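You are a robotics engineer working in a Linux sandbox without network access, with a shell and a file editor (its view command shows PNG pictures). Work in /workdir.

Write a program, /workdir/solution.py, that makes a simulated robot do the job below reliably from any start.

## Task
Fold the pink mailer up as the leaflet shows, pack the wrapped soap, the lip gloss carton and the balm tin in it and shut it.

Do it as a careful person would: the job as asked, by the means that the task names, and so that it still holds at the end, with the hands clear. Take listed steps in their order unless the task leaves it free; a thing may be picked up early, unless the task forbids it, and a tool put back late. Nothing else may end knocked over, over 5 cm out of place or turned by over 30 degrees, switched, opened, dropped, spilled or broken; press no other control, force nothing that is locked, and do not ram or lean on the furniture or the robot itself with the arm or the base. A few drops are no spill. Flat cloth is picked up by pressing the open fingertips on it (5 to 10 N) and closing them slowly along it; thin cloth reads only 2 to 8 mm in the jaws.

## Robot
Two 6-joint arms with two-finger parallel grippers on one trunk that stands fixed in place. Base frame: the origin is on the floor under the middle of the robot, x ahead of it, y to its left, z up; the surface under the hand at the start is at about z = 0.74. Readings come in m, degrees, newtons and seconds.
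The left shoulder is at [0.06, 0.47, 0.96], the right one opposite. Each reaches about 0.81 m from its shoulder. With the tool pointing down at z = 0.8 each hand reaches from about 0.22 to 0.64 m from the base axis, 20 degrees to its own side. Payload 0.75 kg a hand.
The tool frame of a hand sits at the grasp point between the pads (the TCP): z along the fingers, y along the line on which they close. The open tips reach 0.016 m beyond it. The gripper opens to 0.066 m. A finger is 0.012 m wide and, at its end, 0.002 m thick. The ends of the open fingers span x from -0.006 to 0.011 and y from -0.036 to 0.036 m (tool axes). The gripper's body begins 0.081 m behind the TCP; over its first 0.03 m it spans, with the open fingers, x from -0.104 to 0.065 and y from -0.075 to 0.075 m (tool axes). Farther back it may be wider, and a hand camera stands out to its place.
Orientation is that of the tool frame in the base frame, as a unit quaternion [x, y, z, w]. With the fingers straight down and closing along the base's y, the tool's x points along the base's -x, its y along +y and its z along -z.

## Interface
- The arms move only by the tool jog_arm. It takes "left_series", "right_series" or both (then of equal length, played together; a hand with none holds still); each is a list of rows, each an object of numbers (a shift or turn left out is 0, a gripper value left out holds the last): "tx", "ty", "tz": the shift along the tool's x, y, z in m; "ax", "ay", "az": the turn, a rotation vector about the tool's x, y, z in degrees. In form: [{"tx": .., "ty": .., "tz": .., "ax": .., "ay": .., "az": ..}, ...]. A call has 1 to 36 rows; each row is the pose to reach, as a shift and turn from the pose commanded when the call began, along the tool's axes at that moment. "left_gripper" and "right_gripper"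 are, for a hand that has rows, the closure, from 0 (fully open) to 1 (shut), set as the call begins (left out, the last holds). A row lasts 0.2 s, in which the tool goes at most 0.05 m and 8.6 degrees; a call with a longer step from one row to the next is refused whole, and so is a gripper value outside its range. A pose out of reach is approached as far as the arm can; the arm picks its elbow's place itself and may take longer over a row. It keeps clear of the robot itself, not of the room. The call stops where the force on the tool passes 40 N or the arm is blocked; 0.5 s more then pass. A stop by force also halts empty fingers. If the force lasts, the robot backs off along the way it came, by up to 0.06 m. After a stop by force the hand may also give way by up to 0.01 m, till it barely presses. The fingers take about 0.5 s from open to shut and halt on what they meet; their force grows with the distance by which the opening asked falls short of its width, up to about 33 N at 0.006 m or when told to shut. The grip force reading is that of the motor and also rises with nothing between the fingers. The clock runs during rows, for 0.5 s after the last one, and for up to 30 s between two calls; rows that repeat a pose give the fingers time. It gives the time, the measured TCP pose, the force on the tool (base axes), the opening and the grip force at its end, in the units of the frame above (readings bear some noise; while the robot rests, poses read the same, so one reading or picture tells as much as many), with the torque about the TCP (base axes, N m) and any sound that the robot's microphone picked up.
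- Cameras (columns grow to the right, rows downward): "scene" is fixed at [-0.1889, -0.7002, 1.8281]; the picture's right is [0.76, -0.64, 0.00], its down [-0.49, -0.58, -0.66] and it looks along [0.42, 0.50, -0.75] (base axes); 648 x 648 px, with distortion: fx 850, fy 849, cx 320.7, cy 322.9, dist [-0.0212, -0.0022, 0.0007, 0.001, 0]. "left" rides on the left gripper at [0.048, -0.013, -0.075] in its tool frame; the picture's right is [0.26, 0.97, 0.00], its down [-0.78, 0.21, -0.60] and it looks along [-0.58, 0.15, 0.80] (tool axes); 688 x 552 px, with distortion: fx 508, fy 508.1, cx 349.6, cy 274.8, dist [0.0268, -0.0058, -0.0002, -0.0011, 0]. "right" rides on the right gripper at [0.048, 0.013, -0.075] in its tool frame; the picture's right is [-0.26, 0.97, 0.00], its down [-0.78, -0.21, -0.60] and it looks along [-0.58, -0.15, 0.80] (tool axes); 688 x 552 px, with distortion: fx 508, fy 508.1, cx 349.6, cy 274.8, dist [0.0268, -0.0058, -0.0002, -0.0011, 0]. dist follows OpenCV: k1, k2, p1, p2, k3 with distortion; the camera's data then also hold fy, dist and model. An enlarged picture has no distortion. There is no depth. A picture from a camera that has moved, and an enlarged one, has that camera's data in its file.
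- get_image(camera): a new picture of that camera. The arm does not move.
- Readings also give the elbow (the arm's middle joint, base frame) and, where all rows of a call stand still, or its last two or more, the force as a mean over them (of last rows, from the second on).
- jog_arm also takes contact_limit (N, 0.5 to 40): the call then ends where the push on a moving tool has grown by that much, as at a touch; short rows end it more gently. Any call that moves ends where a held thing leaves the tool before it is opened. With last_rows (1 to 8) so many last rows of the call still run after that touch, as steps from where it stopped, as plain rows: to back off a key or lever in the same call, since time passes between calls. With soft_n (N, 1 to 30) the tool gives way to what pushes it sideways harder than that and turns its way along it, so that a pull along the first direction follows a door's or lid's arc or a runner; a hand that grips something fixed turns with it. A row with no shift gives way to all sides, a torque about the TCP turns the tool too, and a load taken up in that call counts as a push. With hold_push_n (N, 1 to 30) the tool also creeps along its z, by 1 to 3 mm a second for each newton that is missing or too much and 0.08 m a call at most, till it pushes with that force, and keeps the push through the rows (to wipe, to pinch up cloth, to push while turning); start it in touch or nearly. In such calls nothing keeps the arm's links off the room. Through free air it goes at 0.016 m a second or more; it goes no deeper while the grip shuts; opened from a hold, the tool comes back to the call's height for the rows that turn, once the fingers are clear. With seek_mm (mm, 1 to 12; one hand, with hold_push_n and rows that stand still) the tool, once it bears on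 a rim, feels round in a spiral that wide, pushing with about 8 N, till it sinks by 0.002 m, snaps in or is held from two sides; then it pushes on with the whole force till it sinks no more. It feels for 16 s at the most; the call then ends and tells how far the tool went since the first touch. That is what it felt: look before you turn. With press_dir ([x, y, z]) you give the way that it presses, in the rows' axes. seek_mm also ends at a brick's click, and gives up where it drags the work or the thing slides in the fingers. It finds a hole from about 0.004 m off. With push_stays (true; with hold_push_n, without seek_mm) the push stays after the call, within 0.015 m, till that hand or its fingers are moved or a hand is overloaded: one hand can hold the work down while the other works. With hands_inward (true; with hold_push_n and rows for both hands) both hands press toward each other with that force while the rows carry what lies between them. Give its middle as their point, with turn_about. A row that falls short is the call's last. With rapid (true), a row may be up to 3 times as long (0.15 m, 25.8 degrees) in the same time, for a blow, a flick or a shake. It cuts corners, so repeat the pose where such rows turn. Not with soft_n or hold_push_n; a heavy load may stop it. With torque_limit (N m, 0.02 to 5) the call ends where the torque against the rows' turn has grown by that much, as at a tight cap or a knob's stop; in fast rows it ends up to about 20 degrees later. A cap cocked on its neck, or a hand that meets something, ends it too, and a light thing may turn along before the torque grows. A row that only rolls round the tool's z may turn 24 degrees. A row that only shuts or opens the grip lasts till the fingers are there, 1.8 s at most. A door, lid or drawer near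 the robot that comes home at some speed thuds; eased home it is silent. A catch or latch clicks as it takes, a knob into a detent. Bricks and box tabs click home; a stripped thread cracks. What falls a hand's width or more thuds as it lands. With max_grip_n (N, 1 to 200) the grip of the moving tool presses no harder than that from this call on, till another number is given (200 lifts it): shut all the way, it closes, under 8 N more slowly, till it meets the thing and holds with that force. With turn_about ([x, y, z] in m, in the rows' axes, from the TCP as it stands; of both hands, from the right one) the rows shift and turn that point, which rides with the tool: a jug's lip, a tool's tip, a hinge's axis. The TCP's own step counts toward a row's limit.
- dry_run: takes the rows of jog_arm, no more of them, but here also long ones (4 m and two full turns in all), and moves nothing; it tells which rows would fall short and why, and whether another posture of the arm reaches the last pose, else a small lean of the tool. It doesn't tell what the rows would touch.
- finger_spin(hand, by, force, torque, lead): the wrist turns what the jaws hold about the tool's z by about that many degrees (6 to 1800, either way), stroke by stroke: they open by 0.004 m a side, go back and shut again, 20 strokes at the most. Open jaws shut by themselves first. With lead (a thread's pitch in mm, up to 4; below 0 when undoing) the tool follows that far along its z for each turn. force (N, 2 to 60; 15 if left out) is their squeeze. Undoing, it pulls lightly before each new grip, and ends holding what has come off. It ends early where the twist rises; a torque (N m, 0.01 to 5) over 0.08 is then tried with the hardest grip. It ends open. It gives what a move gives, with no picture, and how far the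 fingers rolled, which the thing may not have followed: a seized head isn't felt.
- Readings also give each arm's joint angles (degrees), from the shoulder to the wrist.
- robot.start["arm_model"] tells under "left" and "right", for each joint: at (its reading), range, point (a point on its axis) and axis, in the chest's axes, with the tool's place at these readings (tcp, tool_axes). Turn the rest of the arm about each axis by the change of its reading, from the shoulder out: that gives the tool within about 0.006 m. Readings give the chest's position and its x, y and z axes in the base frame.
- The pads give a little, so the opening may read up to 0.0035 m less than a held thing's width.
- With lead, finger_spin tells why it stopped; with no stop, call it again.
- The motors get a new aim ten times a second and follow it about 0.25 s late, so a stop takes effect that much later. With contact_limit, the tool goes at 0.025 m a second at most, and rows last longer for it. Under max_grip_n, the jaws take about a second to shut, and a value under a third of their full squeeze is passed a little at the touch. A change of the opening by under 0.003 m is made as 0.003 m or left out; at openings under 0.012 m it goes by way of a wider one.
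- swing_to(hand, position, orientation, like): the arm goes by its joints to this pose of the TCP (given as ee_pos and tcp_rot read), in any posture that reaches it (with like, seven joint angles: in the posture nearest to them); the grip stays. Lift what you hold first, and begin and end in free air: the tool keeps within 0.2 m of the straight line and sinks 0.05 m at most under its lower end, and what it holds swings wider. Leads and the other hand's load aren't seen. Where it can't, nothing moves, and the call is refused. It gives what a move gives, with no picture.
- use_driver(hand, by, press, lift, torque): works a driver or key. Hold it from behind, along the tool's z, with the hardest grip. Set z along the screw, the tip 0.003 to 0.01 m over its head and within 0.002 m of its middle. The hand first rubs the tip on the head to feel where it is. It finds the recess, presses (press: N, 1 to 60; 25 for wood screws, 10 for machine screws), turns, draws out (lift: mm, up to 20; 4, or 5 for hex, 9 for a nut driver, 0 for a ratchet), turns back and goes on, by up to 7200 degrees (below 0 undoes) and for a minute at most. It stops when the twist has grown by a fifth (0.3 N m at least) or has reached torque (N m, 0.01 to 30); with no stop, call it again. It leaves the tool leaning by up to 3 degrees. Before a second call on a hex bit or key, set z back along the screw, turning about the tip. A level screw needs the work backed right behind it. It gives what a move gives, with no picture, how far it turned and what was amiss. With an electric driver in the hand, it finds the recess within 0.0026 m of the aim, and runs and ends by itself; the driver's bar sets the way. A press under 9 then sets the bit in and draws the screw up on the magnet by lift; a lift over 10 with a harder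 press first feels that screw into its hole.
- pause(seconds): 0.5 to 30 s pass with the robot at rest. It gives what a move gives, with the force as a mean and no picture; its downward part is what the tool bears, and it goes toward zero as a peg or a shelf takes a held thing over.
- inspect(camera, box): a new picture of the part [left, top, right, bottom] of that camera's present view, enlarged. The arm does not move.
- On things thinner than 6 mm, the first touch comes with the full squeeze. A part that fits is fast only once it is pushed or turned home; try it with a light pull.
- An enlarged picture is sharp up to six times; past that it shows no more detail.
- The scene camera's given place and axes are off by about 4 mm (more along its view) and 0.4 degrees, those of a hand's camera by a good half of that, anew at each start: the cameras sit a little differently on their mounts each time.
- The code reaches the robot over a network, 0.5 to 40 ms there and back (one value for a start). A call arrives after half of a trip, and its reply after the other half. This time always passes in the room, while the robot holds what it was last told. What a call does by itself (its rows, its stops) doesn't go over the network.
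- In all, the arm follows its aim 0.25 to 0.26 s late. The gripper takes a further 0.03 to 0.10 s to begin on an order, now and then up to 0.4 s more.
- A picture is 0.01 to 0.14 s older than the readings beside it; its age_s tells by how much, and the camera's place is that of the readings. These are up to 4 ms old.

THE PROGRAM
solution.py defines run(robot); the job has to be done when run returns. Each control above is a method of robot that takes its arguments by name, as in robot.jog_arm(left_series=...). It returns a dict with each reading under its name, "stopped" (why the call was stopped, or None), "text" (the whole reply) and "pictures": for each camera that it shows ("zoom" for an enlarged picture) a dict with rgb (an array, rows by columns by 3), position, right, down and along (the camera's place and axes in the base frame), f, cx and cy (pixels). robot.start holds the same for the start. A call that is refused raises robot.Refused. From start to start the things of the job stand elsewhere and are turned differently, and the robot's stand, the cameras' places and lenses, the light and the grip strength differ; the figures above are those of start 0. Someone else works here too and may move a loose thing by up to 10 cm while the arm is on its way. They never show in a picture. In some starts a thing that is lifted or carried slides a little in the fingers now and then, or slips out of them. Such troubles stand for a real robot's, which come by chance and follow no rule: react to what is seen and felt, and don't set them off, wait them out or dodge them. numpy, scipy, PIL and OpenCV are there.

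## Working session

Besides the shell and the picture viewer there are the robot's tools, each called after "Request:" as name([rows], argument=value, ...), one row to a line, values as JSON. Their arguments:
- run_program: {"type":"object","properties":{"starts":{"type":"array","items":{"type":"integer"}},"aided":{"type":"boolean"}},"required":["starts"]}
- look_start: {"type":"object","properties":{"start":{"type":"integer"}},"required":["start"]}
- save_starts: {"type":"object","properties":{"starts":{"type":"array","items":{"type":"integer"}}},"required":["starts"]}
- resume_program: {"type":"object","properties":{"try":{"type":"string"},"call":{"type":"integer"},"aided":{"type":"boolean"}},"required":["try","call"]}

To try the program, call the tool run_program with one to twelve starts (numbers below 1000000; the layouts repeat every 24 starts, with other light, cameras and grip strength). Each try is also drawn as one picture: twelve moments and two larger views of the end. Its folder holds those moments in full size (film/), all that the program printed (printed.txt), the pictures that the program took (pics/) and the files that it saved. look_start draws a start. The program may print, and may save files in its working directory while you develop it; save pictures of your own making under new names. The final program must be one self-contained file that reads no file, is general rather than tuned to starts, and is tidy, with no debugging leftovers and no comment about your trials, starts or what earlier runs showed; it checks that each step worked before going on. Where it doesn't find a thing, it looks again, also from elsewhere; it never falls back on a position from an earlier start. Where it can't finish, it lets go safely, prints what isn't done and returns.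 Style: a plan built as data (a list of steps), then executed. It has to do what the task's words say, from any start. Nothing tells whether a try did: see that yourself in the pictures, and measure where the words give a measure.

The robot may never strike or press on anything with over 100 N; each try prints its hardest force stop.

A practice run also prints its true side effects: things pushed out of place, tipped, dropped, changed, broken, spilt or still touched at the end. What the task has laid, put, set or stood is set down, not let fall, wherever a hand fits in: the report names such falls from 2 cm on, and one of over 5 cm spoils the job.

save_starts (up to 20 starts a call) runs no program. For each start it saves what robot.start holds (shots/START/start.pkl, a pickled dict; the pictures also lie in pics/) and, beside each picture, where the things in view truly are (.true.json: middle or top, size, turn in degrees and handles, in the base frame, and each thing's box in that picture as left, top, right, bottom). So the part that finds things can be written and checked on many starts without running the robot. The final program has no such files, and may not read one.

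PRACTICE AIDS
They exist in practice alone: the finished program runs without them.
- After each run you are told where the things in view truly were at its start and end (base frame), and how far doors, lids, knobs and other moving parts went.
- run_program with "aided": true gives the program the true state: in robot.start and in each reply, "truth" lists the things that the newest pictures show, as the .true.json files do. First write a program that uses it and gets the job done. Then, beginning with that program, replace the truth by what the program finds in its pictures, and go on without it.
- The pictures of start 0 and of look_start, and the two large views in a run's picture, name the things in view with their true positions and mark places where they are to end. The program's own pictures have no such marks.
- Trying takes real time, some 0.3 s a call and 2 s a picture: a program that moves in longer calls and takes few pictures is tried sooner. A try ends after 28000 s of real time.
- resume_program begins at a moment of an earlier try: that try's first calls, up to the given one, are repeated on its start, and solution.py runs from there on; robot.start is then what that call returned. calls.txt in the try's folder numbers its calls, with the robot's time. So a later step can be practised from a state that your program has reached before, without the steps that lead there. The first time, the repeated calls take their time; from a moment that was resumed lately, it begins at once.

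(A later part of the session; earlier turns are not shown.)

```bash
cd /workdir; cat dev/harness.py; cat /tmp/full.py; cat src/40_blank.py; cat dev/dry.py dev/lib.py
```

```text
# ------------------------------------------------ development harness
import pickle, json, os, copy
np.set_printoptions(suppress=True, linewidth=200, precision=1)
class Spy:
    def __init__(s, robot, n=0):
        s._r=robot; s.n=n; s.start=robot.start; s.Refused=robot.Refused; s.T={}; s.told={}; s.log=[]; s._take(robot.start)
    def _take(s,r):
        s.now={t['name']:t for t in r.get('truth',[])}; s.T.update(s.now)
    def __getattr__(s,k):
        f=getattr(s._r,k)
        def g(**kw):
            s.n+=1
            r=f(**kw); s._take(r)
            if r.get('stopped'): P('STOP',s.n,r['stopped'][:90],out=not QUIET)
            odd=[l[:260] for l in r.get('text','').split('\n') if not l.startswith(('time_s','left_','right_','chest','left joints','right joints','taken','truth','stopped','stops so far'))]
            if odd and k!='inspect': P('NOTE',s.n,odd,out=not QUIET)
            return r
        return g
LOG=open('log.txt','w')
def P(*a,out=True):
    if out: print(*a)
    print(*a,file=LOG,flush=True)
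def short(n): return ''.join(w[0] if w not in('wing','top','tuck') else w[:2] for w in n.replace('pink mailer ','').split())
def true_angles(spy): return {short(n):v['now'] for n,v in spy.now.items() if 'now' in v}
def show(spy,tag='',out=True):
    m=spy.now.get('pink mailer')
    P(f'#{spy.n}',tag,(m['centre'],m['yaw'],m['tilt']) if m else None,' '.join(f"{n}={v:.0f}" for n,v in sorted(true_angles(spy).items()) if abs(v)>0.9),out=out)
def true_box(spy):
    t=spy.now; m=t['pink mailer']
    loc={'right outer wall':(0.094,0),'left outer wall':(-0.094,0),'front wall':(0,-0.0595),'back wall':(0,0.0595)}
    A=[(0,0)];Bp=[m['centre'][:2]]
    for k,v in loc.items():
        if 'pink mailer '+k in t: A.append(v);Bp.append(t['pink mailer '+k]['pivot'][:2])
    A=np.array(A);Bp=np.array(Bp);a=A-A.mean(0);b=Bp-Bp.mean(0)
    yaw=np.degrees(np.arctan2((a[:,0]*b[:,1]-a[:,1]*b[:,0]).sum(),(a*b).sum())) if len(A)>3 else m['yaw']
    return flat(*(Bp.mean(0)-turn(EZ,yaw)[:2,:2]@A.mean(0)),yaw,0.74)
def save(name,spy,obj):
    rig=obj if isinstance(obj,Rig) else obj.rig
    r=rig.robot; rig.robot=None; rep=rig.reply; rig.reply={k:v for k,v in rep.items() if k!='pictures'}
    def plain(o):
        if isinstance(o,(Rig,Arm)) or type(o).__name__ in('Job','Mailer'): return ('OBJ',type(o).__name__,{k:plain(v) for k,v in o.__dict__.items()})
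        if isinstance(o,dict): return {k:plain(v) for k,v in o.items()}
        return o
    pickle.dump((spy.n,plain(obj)),open(f'ck_{name}.pkl','wb')); rig.robot=r; rig.reply=rep
    P('CK',name,spy.n,out=False)
def load(path,robot=None):
    n,o=pickle.load(open('/workdir/runs/'+path,'rb'))
    def build(o):
        if isinstance(o,tuple) and len(o)==3 and isinstance(o[0],str) and o[0]=='OBJ':
            x=object.__new__(globals()[o[1]]); x.__dict__.update({k:build(v) for k,v in o[2].items()}); return x
        if isinstance(o,dict): return {k:build(v) for k,v in o.items()}
        return o
    o=build(o)
    if robot is None: return o
    spy=Spy(robot,n); (o if isinstance(o,Rig) else o.rig).robot=spy
    return spy,o
def miss(rig,h):
    a=rig.arms[h]; return (a.tool()[:3,3]-a.tool(a.aim)[:3,3])*1000
def put(R,p,point):
    return pose(R,np.asarray(p,float)-R@point)
def relook(rig,h,B,spans=(50,35,20,10,5,3)):
    a=rig.arms[h]; pic=rig.picture(h); cam=a.tool()@a.camera
    seen,match=fit_blank(pic,inv(cam)@B,slack=(0.003,0.01),spans=spans)
    N=cam@seen; e=inv(B)@N; P('relook',len(match[0]),e[:3,3]*1000,np.degrees(rotvec(e)))
    return N
def low_finger(R,d):
    return 1 if (R[:,1]@np.asarray(d,float))>0 else -1
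def lowest(R,finger,opening):
    pts=np.array([(x,s*(opening/2+y),TIP_Z) for x in(-0.0016,0.008) for y in(0,0.0025) for s in((finger,) if finger else(-1,1))])
    z=pts@R[2]; return pts[z<z.min()+0.0004].mean(0)
def hp(B,u,v,z,heading,tilt,roll=0,point=None,opening=0):
    R=facing(heading,tilt,roll)
    if point is None: point=lowest(R,0,opening)
    return B@put(R,np.array([u,v,z])*MM,point)
def bearing(rig,h,B,u,v):
    p=apply(B,(u*MM,v*MM,0))-rig.arms[h].shoulder; return np.degrees(np.arctan2(p[1],p[0]))-yaw_of(B)
def where(rig,h,B,point=None):
    a=rig.arms[h]; T=inv(B)@a.tool()
    return apply(T,lowest(T[:3,:3],0,a.opening) if point is None else point)*1000
def pinch_lift(spy,rig,B,edge,out,name,press,force,gap=4,pre=-2.2,angles=(30,),h='left',speed=0.03,verbose=True):
    L=rig.arms[h]; d=np.array([np.cos(np.radians(out)),np.sin(np.radians(out)),0]); edge=np.array([*edge,0])*MM; gap*=MM
    def Hr(roll,a,z,op):
        R=facing(out,a,roll); return B@put(R,edge+d*(gap-0.066)+(0,0,z),tip(low_finger(R,-d),op))
    roll=max((90,-90),key=lambda r:min(L.margin(Hr(r,0,0,.066)),L.margin(Hr(r,angles[-1],0,.066)))-0.01*abs(L.solve(Hr(r,0,0,.066))[5]))
    H=lambda *a:Hr(roll,*a)
    def tips():
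        T=inv(B)@L.tool(); s=low_finger(T[:3,:3],-d)
        return [np.array([(p-edge)@d,p[2]])*1000 for p in (apply(T,tip(s,L.opening)),apply(T,tip(-s,L.opening)))]
    def st(a):
        if verbose: P(a,*tips(),rig.reply[h+'_ft_force'][2],L.opening,rig.reply[h+'_grasp_force'],true_angles(spy).get(name))
    rig.glide({h:H(pre,0.04,0.066)},jaws={h:0.066}); B=relook(rig,h,B); rig.line({h:H(pre,0.008,0.066)},free=True); rig.settle(h); B=relook(rig,h,B,(10,5,3))
    z=0.003-press*MM
    rig.line({h:H(pre,z,0.066)},speed=0.012); st('down')
    op=0.066-gap-0.001
    rig.line({h:H(pre,z,op)},speed=0.012,jaws={h:0},wait=2,max_grip_n=force); st('pinch')
    for a in angles:
        rig.line({h:H(a,z,op)},speed=speed); st(a)
        if rig.reply[h+'_grasp_force']<0.8: break
    rig.line({h:H(a,z,0.066)},jaws={h:0.066},wait=1,max_grip_n=200)
    rig.line({h:H(a,0.06,0.066)}); show(spy,'up')
    return B
def fingers(rig,h,B):
    a=rig.arms[h]; T=inv(B)@a.tool(); return [apply(T,tip(s,a.opening))*1000 for s in(-1,1)]
def best_roll(rig,h,make,rolls=(90,-90)):
    a=rig.arms[h]
    def sc(r):
        Ts=make(r); Ts=[Ts] if isinstance(Ts,np.ndarray) else Ts
        m=min(a.margin(T) for T in Ts); return min(m,25)-(0.01*abs(a.solve(Ts[0])[5]) if m>-90 else 0)
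    return max(rolls,key=sc)
def pinch2(spy,rig,B,edge,out,name,press=12,force=5,gap=4,pre=-2.0,angles=(10,20,30),h='left',speed=0.03,verbose=True,look=True):
    L=rig.arms[h]; d=np.array([np.cos(np.radians(out)),np.sin(np.radians(out)),0]); edge=np.array([*edge,0])*MM; gap*=MM
    def Hr(roll,a,z,op):
        R=facing(out,a,roll); return B@put(R,edge+d*(gap-0.066)+(0,0,z),tip(low_finger(R,-d),op))
    roll=best_roll(rig,h,lambda r:[Hr(r,0,0,.066),Hr(r,angles[-1],0,.066)])
    H=lambda *a:Hr(roll,*a)
    def tips():
        T=inv(B)@L.tool(); s=low_finger(T[:3,:3],-d)
        return [np.array([(p-edge)@d,p[2]])*1000 for p in (apply(T,tip(s,L.opening)),apply(T,tip(-s,L.opening)))]
    def st(a):
        if verbose: P(a,*tips(),rig.reply[h+'_ft_force'][2],L.opening,rig.reply[h+'_grasp_force'],true_angles(spy).get(name),spy.now['pink mailer']['centre'][:2])
    rig.glide({h:H(pre,0.04,0.066)},jaws={h:0.066})
    if look: B=relook(rig,h,B)
    rig.line({h:H(pre,0.008,0.066)},free=True); rig.settle(h)
    if look: B=relook(rig,h,B,(10,5,3))
    rig.line({h:H(pre,0.001,0.066)},speed=0.012); z=tips()[0][1]*MM; rig.press({h:press}); st('down')
    op=0.066-gap-0.001
    rig.line({h:H(pre,z,op)},speed=0.012,jaws={h:0},wait=2,max_grip_n=force); st('pinch')
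    for a in angles:
        rig.line({h:H(a,z,op)},speed=speed); st(a)
        if rig.reply[h+'_grasp_force']<0.8: break
    L.push=np.zeros(3)
    rig.line({h:H(a,z+0.002,0.066)},jaws={h:0.066},wait=1,max_grip_n=200)
    rig.line({h:H(a,0.06,0.066)}); show(spy,'up')
    return B
def sp(B,u,v,z,heading,tilt,roll,opening=0.066):
    """lowest point of the lower finger at u,v,z"""
    R=facing(heading,tilt,roll); f=1 if R[2,1]<0 else -1
    return B@put(R,np.array([u,v,z])*MM,tip(f,opening)+(0,f*0.0025*(tilt>5),0))
def spw(rig,h,B):
    a=rig.arms[h]; T=inv(B)@a.tool(); f=1 if T[2,1]<0 else -1
    return apply(T,tip(f,a.opening)+(0,f*0.0025,0))*1000
def F(rig,h,B): return B[:3,:3].T@np.array(rig.reply[h+'_ft_force'])
def boxnow(spy,rig): return rig.C@true_box(spy)
def hold(rig,h,B,u,v,heading,tilt,roll,force,z=3):
    H=lambda z:hp(B,u,v,z,heading,tilt,roll)
    rig.glide({h:H(z+50)},jaws={h:0}); rig.line({h:H(z+6)},free=True); rig.line({h:H(z-4)},speed=0.02); rig.press({h:force})
def unhold(rig,h,up=0.06):
    a=rig.arms[h]; a.push=np.zeros(3); rig.line({h:shift(z=up)@a.tool(a.aim)})
def on_panel(B,name,angles,u,v,z=1.5):
    return B@panel_poses(angles)[name]@shift(u*MM,v*MM,z*MM)
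def wallgrip(B,u,r,theta,roll,lean=0,dz=0):
    """tips r mm from the front hinge on the wall at angle theta; lean tilts the hand within the wall's plane (toward +u when positive)"""
    R=facing(90,90,roll)            # fingers along +v, jaws vertical
    R=turn(EZ,lean)@R
    return shift(z=dz*MM)@B@panel_poses({'front wall':theta})['front wall']@put(R,np.array([u,-59.5-r,1.5])*MM,tip(0))
def edgegrip(B,name,angles,along,r,roll,lean=0,dz=0):
    """tips r mm from the panel's crease, fingers pointing at the crease"""
    _,point,out,_=PANELS[name]
    R=turn(EZ,lean)@facing(np.degrees(np.arctan2(-out[1],-out[0])),90,roll)
    return shift(z=dz*MM)@B@panel_poses(angles)[name]@put(R,point+out*r*MM+abs(out[[1,0,2]])*along*MM,tip(0))
def natural(rig,h,p,tilt,rolls=(0,),dh=0):
    """world tool axes heading along the arm's bearing"""
    a=rig.arms[h]; b=np.degrees(np.arctan2(*(np.asarray(p)-a.shoulder)[1::-1]))
    return facing(b+dh,tilt,rolls[0])
def drag(spy,rig,B,goal,spots={'left':(-118,90),'right':(125,0)},N=13):
    n=int(max(abs(wrap(yaw_of(goal)-yaw_of(B)))/20,np.linalg.norm(goal[:2,3]-B[:2,3])/0.08))+1
    Bs=[blend(B,goal,k/(n*4)) for k in range(n*4+1)]
    pts={h:[apply(b,np.array([*spots[h],3])*MM) for b in Bs] for h in HANDS}
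    def H(h,p,dz=0):
        R=natural(rig,h,p,tilt[h]); return put(R,p+(0,0,dz*MM),lowest(R,0,0))
    tilt={}
    for h in HANDS:
        for t in (0,10,20,30,38,45,50):
            tilt[h]=t
            if min(rig.arms[h].margin(H(h,p,dz)) for p in pts[h] for dz in(0,50))>15: break
    P('tilt',tilt)
    rig.glide({h:H(h,pts[h][0],50) for h in HANDS},jaws={h:0 for h in HANDS}); rig.line({h:H(h,pts[h][0],7) for h in HANDS},free=True)
    rig.line({h:H(h,pts[h][0],-4) for h in HANDS},speed=0.02)
    dz={h:where(rig,h,B)[2]-3 for h in HANDS}; rig.press({h:N for h in HANDS}); P('dz',dz)
    for k in range(n):
        for h in HANDS:
            d=pts[h][4*k+4]-pts[h][4*k]; rig.arms[h].push=-EZ*N+0.35*N*d/(np.linalg.norm(d)+0.004)
        rig.line({h:[H(h,p,dz[h]) for p in pts[h][4*k+1:4*k+5]] for h in HANDS},speed=0.04); show(spy,f"drag {miss(rig,'left')} {miss(rig,'right')} {F(rig,'left',B)} {F(rig,'right',B)}")
    for h in HANDS: rig.arms[h].push=np.zeros(3)
    rig.line({h:shift(z=0.07)@rig.arms[h].tool() for h in HANDS})
def touching(B,panel,angles,spot,R,finger=0,opening=0.0,off=0):
    """tool pose with a fingertip on the outer face of a panel, and the way that it pushes"""
    T=panel_poses(angles)[panel]; n=T[:3,2]; p=apply(T,np.array([*spot,-off])*MM)
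    c=tip_corners(finger,opening); mid=c.mean(0); lead=((c-mid)@R.T@n).max()
    return B@put(R,p-n*lead,mid),B[:3,:3]@n
def lerp(x,table):
    t=np.array(table,float); return [np.interp(x,t[:,0],t[:,k]) for k in range(1,t.shape[1])]
def status(spy,rig,B,tag,h='left'):
    o='right' if h=='left' else 'left'
    show(spy,f"{tag} m{B[:3,:3].T@miss(rig,h)} op{rig.arms[h].opening*1000:.0f} F{F(rig,h,B).round()} o{B[:3,:3].T@miss(rig,o)}")
LONG={short(n):n for n in PANELS}
QUIET=False
def _note(job,tag):
    spy=job.rig.robot
    if spy is None: return
    s=' '.join(f"{h[0]}:m{(job.box[:3,:3].T@miss(job.rig,h)).round()} op{job.rig.arms[h].opening*1000:.0f}" for h in HANDS)
    m=spy.now.get('pink mailer'); e=''
    if m: d=inv(job.box)@job.rig.C@flat(*m['centre'][:2],m['yaw'],TABLE); e=f"box({d[0,3]*1000:.0f},{d[1,3]*1000:.0f},{yaw_of(d):.0f},z{m['centre'][2]*1000-741:.0f},t{m['tilt']})"
    old=getattr(spy,'told',{}); now=true_angles(spy); spy.told={**old,**now}
    P(f'#{spy.n}',tag,s.replace('. ',' ').replace('.]',']'),e,' '.join(f"{n}={v:.0f}" for n,v in sorted(now.items()) if abs(v-old.get(n,0))>1.9),out=not QUIET)
Job.note=_note
def zoom_on(job,half=0.3):
    spy=job.rig.robot; p=spy.start['pictures']['scene'] if 'pictures' in spy.start and 'scene' in spy.start['pictures'] else job.scene0
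    q=apply(inv(camera_pose(p))@job.box,(0,0.04,0.05)); c=pixels(p,q); r=half*p['f']/q[2]
    return spy.inspect(camera='scene',box=[int(np.clip(x,0,648)) for x in (c[0]-r,c[1]-r,c[0]+r,c[1]+r)])['pictures']['zoom']
def true_look(job,tag=''):
    spy=job.rig.robot; pic=zoom_on(job)
    m=spy.now.get('pink mailer',{})
    if m.get('tilt',9)<3: job.box=boxnow(spy,job.rig)
    for n,v in true_angles(spy).items(): job.angles[LONG[n]]=v
    job.rock=m.get('tilt',0) if m.get('tilt',0)>10 else 0
    pickle.dump(dict(pic=pic,box=job.box,angles=dict(job.angles),rock=job.rock,m=m,C=job.rig.C,truth=spy.now),open(f'look_{tag}.pkl','wb'))
def run_steps(spy,job,first,last=99,look=true_look):
    for k,(f,*args) in list(enumerate(PLAN))[first:last]:
        f(job,*args)
        job.park(*HANDS)
        spy.get_image(camera='scene'); job.note(f'{k} {f.__name__} done')
        if look: look(job,k+1)
        save(str(k+1),spy,job)
def begin(robot):
    spy=Spy(robot); rig=Rig(spy); B,scene,views,spread=survey(rig); spy.get_image(camera='scene')
    rig.C=B@inv(true_box(spy)); P('cal',len(views),round(spread,2),(B[:3,3]-true_box(spy)[:3,3])*1000)
    job=Job(rig,B); job.scene0={k:v for k,v in scene.items() if k not in('rgb','pink','hue','light')}; true_look(job,0); save('0',spy,job)
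    return spy,job
ITEM_NAMES={'soap':'wrapped soap','carton':'lip gloss carton','tin':'balm tin'}
def true_find(job,item):
    spy=job.rig.robot; spy.get_image(camera='scene'); t=spy.T[ITEM_NAMES[item]]
    return *apply(job.rig.C,t['centre'])[:2],t['yaw']+yaw_of(job.rig.C)
def items_in_box(job):
    spy=job.rig.robot; spy.get_image(camera='scene'); B=true_box(spy)
    for k,n in ITEM_NAMES.items():
        t=spy.now.get(n)
        if t: P(k,(apply(inv(B),t['centre'])*1000).round(),round(wrap(t['yaw']-yaw_of(B))),t['tilt'])
if not hasattr(Job,'find'): Job.find=true_find
def peek(job,hand,target,heading,tilt,away=0.2,roll=0,half=70):
    """put a hand camera to look at a point (mm, box frame) and take a zoom"""
    arm=job.rig.arms[hand]; R=facing(heading,tilt,roll); sight=R@arm.camera[:3,2]
    T=pose(R,np.array(target)*MM-away*sight-R@arm.camera[:3,3]); job.go(hand,T,opening=66)
def snap(job,hand,target,half=70):
    arm=job.rig.arms[hand]; p=job.rig.robot.start['pictures'][hand] if hand in job.rig.robot.start.get('pictures',{}) else dict(f=508,cx=349.6,cy=274.8)
    c=pixels(p,apply(inv(arm.tool()@arm.camera)@job.box,np.array(target)*MM))
    return job.rig.robot.inspect(camera=hand,box=[int(x) for x in (c[0]-half,c[1]-half*0.8,c[0]+half,c[1]+half*0.8)])
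def stat(job,side,t):
    spy=job.rig.robot; m=spy.now.get('pink mailer',{})
    P(spy.n,t,*[(job.box[:3,:3].T@miss(job.rig,h)).round() for h in (side,OTHER[side])],job.rig.reply[side+'_grasp_force'],round(job.rig.arms[side].opening*1000,1),{k:v for k,v in sorted(true_angles(spy).items()) if k in('bw','fw',side[0]+'wto',side[0]+'iw',side[0]+'ow')},m.get('centre'),m.get('yaw'))
def run(robot):
    global QUIET; QUIET=True
    spy,job=begin(robot)
    try: run_steps(spy,job,0)
    except Trouble as e: P('TROUBLE',spy.n,e)
    items_in_box(job); show(spy,'end')
# ---------------------------------------------------------------- the flat blank
# The mailer's frame lies on the table under the middle of its floor: x (u) runs to the
# right along the front wall, y (v) toward the lid.

CARD = 3 * MM
HALF_OUTLINE = np.array([
    (0, -111), (6, -113), (9.5, -117), (11, -122), (90.6, -122), (90.6, -120.4), (120, -118.4), (145, -104.8),
    (145, -66.4), (141.4, -62.4), (141.4, -60.5), (156.4, -60.5), (156.4, -56.4), (224.4, -53.2), (224.4, -42),
    (227.5, -40), (227.5, -22), (224.4, -20), (224.4, 20), (227.5, 22), (227.5, 40), (224.4, 42), (224.4, 53.2),
    (156.4, 56.4), (156.4, 60.5), (141.4, 60.5), (141.4, 62.4), (145, 66.4), (145, 104.4), (120, 118.2),
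    (90.6, 120.2), (90.6, 122.6), (82, 122.6), (82, 125), (91, 126.6), (100, 131), (108.4, 137), (116.4, 144.6),
    (124.4, 154.4), (130.4, 162.6), (136, 173), (136, 211.6), (82, 230), (82, 237.2), (77.4, 237.2), (77.4, 273),
    (75.4, 281.6), (70.4, 288.8), (63.6, 293), (57, 294), (0, 294)]) * MM
OUTLINE = np.vstack([HALF_OUTLINE[:-1], (HALF_OUTLINE * (-1, 1))[:0:-1]])
SLOTS = [(np.array([(-2.3, -12.3), (-2.3, 12.3), (2.3, 12.3), (2.3, -12.3)]) + (u, v)) * MM
         for u in (-86.9, 86.9) for v in (-31, 31)]


def along_polygon(polygon, step, shortest=4 * MM):
    """Points spread over a polygon's sides, and the sides' directions."""
    points, along = [], []
    for a, b in zip(polygon, np.roll(polygon, -1, 0)):
        length = np.linalg.norm(b - a)
        if length >= shortest:
            count = max(1, int(length / step))
            points += [a + (b - a) * (k + 0.5) / count for k in range(count)]
            along += [(b - a) / length] * count
    return np.array(points), np.array(along)


def blank_edges():
    parts = [along_polygon(OUTLINE, 4 * MM)] + [along_polygon(slot, 8 * MM) for slot in SLOTS]
    points, along = (np.vstack(rows) for rows in zip(*parts))
    points, along = np.insert(points, 2, CARD, 1), np.insert(along, 2, 0, 1)
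    return points, along, points + np.cross(EZ, along) * MM


def match_blank(picture, T, span):
    """Find the blank's edges near where they would be with the blank at T in the camera's axes."""
    pink, light = pink_map(picture)
    points, along, inside = blank_edges()
    at, normal = edge_normals(picture, T, points, along, inside)
    steps = np.arange(-span, span + 0.01, 0.5 if span < 12 else 1)
    profile = sample(pink, at[:, None] + steps[:, None] * normal[:, None])
    leaves = (profile[:, :-1] > 0) & (profile[:, 1:] <= 0)
    where = steps[:-1] + (steps[1] - steps[0]) * profile[:, :-1] / np.where(leaves, -np.diff(profile), 1)
    if span > 8:
        leaves &= sample(light, at[:, None] + (where + 14)[..., None] * normal[:, None]) > 0.3
    nearest = np.arange(len(at)), np.where(leaves, abs(where), 1e9).argmin(1)
    found = leaves[nearest] & in_view(picture, at) & (apply(T, points)[:, 2] > 0.03)
    return points[found], (at + where[nearest][:, None] * normal)[found], normal[found]


def blank_misses(picture, T, match):
    points, seen, normal = match
    return ((pixels(picture, apply(T, points)) - seen) * normal).sum(1)


def fit_blank(picture, guess, slack=(0.02, 0.1), spans=(70, 50, 35, 20, 10, 5, 3)):
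    """The blank's pose in the camera's axes, and the edges that agree with it."""
    x = np.zeros(6)
    for span in spans:
        match = match_blank(picture, twist(x) @ guess, span)
        x = least_squares(lambda x: np.r_[soften(blank_misses(picture, twist(x) @ guess, match) / max(span / 6, 0.6)),
                                          x[:3] / slack[0], x[3:] / slack[1]],
                          x, max_nfev=15, x_scale=[0.01] * 3 + [0.05] * 3).x
    T = twist(x) @ guess
    good = abs(blank_misses(picture, T, match)) < 1.2
    return T, tuple(part[good] for part in match)


def table_view(picture, image, step=0.004, z=TABLE):
    """An image of a fixed camera, seen from straight above: rows along x, columns along y."""
    x, y = np.meshgrid(np.arange(0, 0.9, step), np.arange(-0.65, 0.7, step), indexing="ij")
    at = pixels(picture, apply(inv(camera_pose(picture)), np.stack([x, y, np.full_like(x, z)], -1)))
    return sample(image, at), in_view(picture, at, 0), (0, -0.65)


def find_blank(picture):
    """The flat blank's pose on the table in the scene picture, and the share of it that shows."""
    step = 0.004
    pink, light = pink_map(picture)
    score = np.where(pink > 0, 1.0, np.where((picture["hue"] < 0.35) & (light > 0.4), -1.0, 0)).astype(np.float32)
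    view, shown, corner = table_view(picture, score, step)
    view = cv2.copyMakeBorder(view * shown, 85, 85, 85, 85, cv2.BORDER_CONSTANT)
    best = (-1e9,)
    for yaw in range(-180, 180, 3):
        shape = np.zeros((171, 171), np.float32)
        corners = (OUTLINE @ turn(EZ, yaw)[:2, :2].T / step + 85)[:, ::-1]
        cv2.fillPoly(shape, [np.round(corners * 16).astype(np.int32)], 1, shift=4)
        fit = cv2.matchTemplate(view, 2 * shape - cv2.dilate(shape, np.ones((9, 9))), cv2.TM_CCORR) / shape.sum()
        row, column = np.unravel_index(fit.argmax(), fit.shape)
        best = max(best, (fit.max(), corner[0] + row * step, corner[1] + column * step, yaw))
    x, seeing = np.array(best[1:]), inv(camera_pose(picture))
    for span in (10, 6, 4, 3):
        match = match_blank(picture, seeing @ flat(*x, TABLE), span)
        if len(match[0]) < 30:
            return flat(*x, TABLE), 0.0
        x = least_squares(lambda x: soften(blank_misses(picture, seeing @ flat(*x, TABLE), match)),
                          x, x_scale=(0.01, 0.01, 3)).x
    return flat(*x, TABLE), (abs(blank_misses(picture, seeing @ flat(*x, TABLE), match)) < 1.5).sum() / len(blank_edges()[0])


def calibrate(arms, views, guess):
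    """Joint offsets of both arms and the blank's pose, from hand pictures of the flat blank.

    A view is an arm, its joint readings, and the blank's pose in that camera with its edges."""
    start = np.r_[guess[:2, 3], yaw_of(guess), TABLE]

    def misses(x, floor):
        out = [(x[:4] - start) / (0.012, 0.012, 1.5, 0.002), (x[4:].reshape(2, 6) / (2, 1.5, 1.5, 4, 4, 4)).ravel()]
        for arm, readings, seen, match in views:
            offset = x[4:10] if arm.name == "left" else x[10:]
            error = inv(seen) @ inv(arm.tool(readings + offset) @ arm.camera) @ flat(*x[:4])
            points = match[0]
            middle = points.mean(0)
            out.append(soften(np.r_[(apply(error, middle) - middle) / 0.0012, rotvec(error) / 0.004] / floor) * floor)
        return np.concatenate(out)
    x = np.r_[start, arms["left"].offset, arms["right"].offset]
    for floor in (20, 4, 2):
        x = least_squares(misses, x, args=(floor,), x_scale=np.r_[0.01, 0.01, 1, 0.01, np.ones(12)]).x
    spread = np.sqrt(np.mean(misses(x, 2)[16:] ** 2))
    return flat(*x[:4]), {"left": x[4:10], "right": x[10:]}, spread


exec(open('/workdir/dev/lib.py').read())
import traceback
class DryRig(Rig):
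    _c=0
    @property
    def clicks(s): s._c+=1; return s._c
    def __init__(s):
        s.robot=None; s.arms={h:Arm(h) for h in HANDS}; s.rows=0; s.quiet=False; s.stat={}
        for a in s.arms.values(): a.aim=a.joints=a.solve(parked(a.name)); a.command=a.tool()
    def play(s,tracks,jaws=None,pushes=None,wait=0,free=False,**o):
        job=s.job
        fr=[f for f in traceback.extract_stack() if f.filename=='src' and f.name not in('line','go','travel','glide','jaws','push_through','move','<listcomp>')]
        for h,v in (jaws or {}).items(): s.arms[h].opening=max(v,0.003) if v<0.003 else v
        n=max([len(r) for r in tracks.values()]+[1]); s.rows+=n+wait+3
        def st(k,v): s.stat[k]=min(s.stat.get(k,9e9),v)
        for h,rows in tracks.items():
            a=s.arms[h]; other=s.arms[OTHER[h]]; worst={}; m=(99,); hg=999
            for i,q in list(enumerate(rows))[::-1][::2]:
                T=a.tool(q); c,names=hand_cloud(round(a.opening,3)); w=apply(T,c); far=c[:,2]<TIP_Z-0.045
                if not s.quiet:
                  for pn,d in panel_gaps(w,job.box@rocked(job.rock),job.angles).items():
                    d=np.where(far|free,d,1); k=d.argmin()
                    if d[k]<0.006: worst[names[k]+'/'+short(pn)]=min(worst.get(names[k]+'/'+short(pn),(9,)),(d[k],i))
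                el=a.chain(q)[1][2]
                for nm,d in (('table',np.where(far,w[:,2]-TABLE,1)),('stand',np.maximum(w[:,0]-0.18,w[:,2]-0.83)),('leaflet',np.maximum(job.bounds[0]+(w[:,2]-TABLE)*0.25-w[:,0],w[:,2]-1.05)),('board',np.maximum(w[:,1]+0.017,w[:,2]-0.765) if fr[-1].name!='pack' else w[:,0]+9),
                             ('wall',job.bounds[1]-np.maximum(w[:,1],el[1]+0.06)),('base',np.hypot(w[:,0]-0.06,w[:,1]-a.shoulder[1])-0.09)):
                    k=d.argmin(); st(nm,d[k]*1000)
                    if d[k]<0.008: worst[names[k]+'/'+nm]=min(worst.get(names[k]+'/'+nm,(9,)),(d[k],i))
                mm=np.r_[q-JOINT_LOW,JOINT_HIGH-q,q[4]-8]; m=min(m,(mm.min(),int(mm.argmin())%6+1 if mm.argmin()<12 else 'S',i)); st('margin',mm.min()); st('j2',q[1]); st('-j3',-q[2])
                if not s.quiet: hg=min(hg,hands_gap(T,a.opening,other.tool(tracks[other.name][min(i,len(tracks[other.name])-1)] if other.name in tracks else other.aim),other.opening))
            jump=abs(np.diff(np.vstack([a.aim]+list(rows)),axis=0)).max(); st('-jump',-jump)
            if not s.quiet and (worst or m[0]<12 or hg<25 or jump>14):
                print(f"  {'>'.join(f.name for f in fr[-2:])}:{fr[-1].lineno-BASE} {h[0]} n{len(rows)} {'free' if free else ''}",f'margin {m[0]:.0f}(j{m[1]}@{m[2]})' if m[0]<12 else '',f'hands {hg}' if hg<25 else '',f'jump {jump:.0f}' if jump>14 else '',' '.join(f'{k}={v[0]*1000:.0f}@{v[1]}' for k,v in worst.items()))
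            a.aim=a.joints=rows[-1]
        return True
    def press(s,f): return True
    def settle(s,*a,**k): pass
BASE=_src[:_src.index('# ---------------------------------------------------------------- the steps')].count('\n')
Job.wait=lambda s,t:None
Job.check_grip=Job.look_closely=lambda *a,**k:0
save=lambda *a:0
def dry(box,angles,first,last=99,at={},quiet=False,plan=None,**more):
    rig=DryRig(); rig.quiet=quiet; job=Job(rig,box); rig.job=job; job.__dict__.update(more); job.angles.update({LONG[k]:v for k,v in angles.items()})
    for h,T in at.items(): rig.arms[h].aim=rig.arms[h].joints=rig.arms[h].solve(box@T)
    for k,(f,*args) in list(enumerate(plan or PLAN))[first:last]:
        if not quiet: print(k,f.__name__,*[a for a in args if isinstance(a,str)])
        rig.stat={}
        try:
            f(job,*args); job.park(*HANDS)
        except Trouble as e: print('   TROUBLE',e,traceback.extract_tb(e.__traceback__)[1].lineno-BASE)
        if quiet: print(f'{k:2d} {f.__name__:17s}',' '.join(f'{a}={b:.0f}' for a,b in rig.stat.items()))
    if not quiet: print('seconds',rig.rows*0.2)
    return job
_travel=Job.travel
def travel_report(s,hand,goal,opening=None):
    arm=s.rig.arms[hand]; other=s.rig.arms[OTHER[hand]]; w=arm.opening if opening is None else opening*MM
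    g=lambda q:round(float(work_gap(arm.body(q,w)[None],s.panels(),other.body(other.aim,other.opening))[0])*1000)
    a,b=g(arm.aim),g(s.rig.reach(hand,goal))
    if min(a,b)<5 and not s.rig.quiet:
        fr=[f for f in traceback.extract_stack() if f.filename=='src' and f.name not in('go','travel')]
        print('    ends',hand,a,b,'>'.join(f'{f.name}:{f.lineno-BASE}' for f in fr[-2:]))
    _travel(s,hand,goal,opening)
Job.travel=travel_report
Job.find=lambda s,item:{'soap':(0.3,-0.2,79),'carton':(0.38,-0.21,79),'tin':(0.46,-0.23,79)}[item]
Job.grip=lambda s,*a:22
import glob,os,sys
_src=''.join(open(f).read() for f in sorted(glob.glob('/workdir/src/[1-8]*.py')))
exec(compile(_src,'src','exec'))
import pickle,json
np.set_printoptions(suppress=True, linewidth=200, precision=1)
def load_pic(path):
    path=path.replace('.png','').replace('.json','')
    d=json.load(open(path+'.json')); d['rgb']=cv2.imread(path+'.png')[:,:,::-1].copy(); return d
def truth(n):
    out={}
    for f in glob.glob(f'/workdir/shots/{n}/pics/*.true.json'):
        for t in json.load(open(f))['things']: out[t['name']]=t
    return out
_h=open('/workdir/dev/harness.py').read().replace("LOG=open('log.txt','w')","LOG=open(os.devnull,'w')")
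exec(compile(_h,'harness','exec'))
exec(compile(open('/workdir/dev/coll.py').read(),'coll','exec'))
ARMS={h:Arm(h) for h in HANDS}
```

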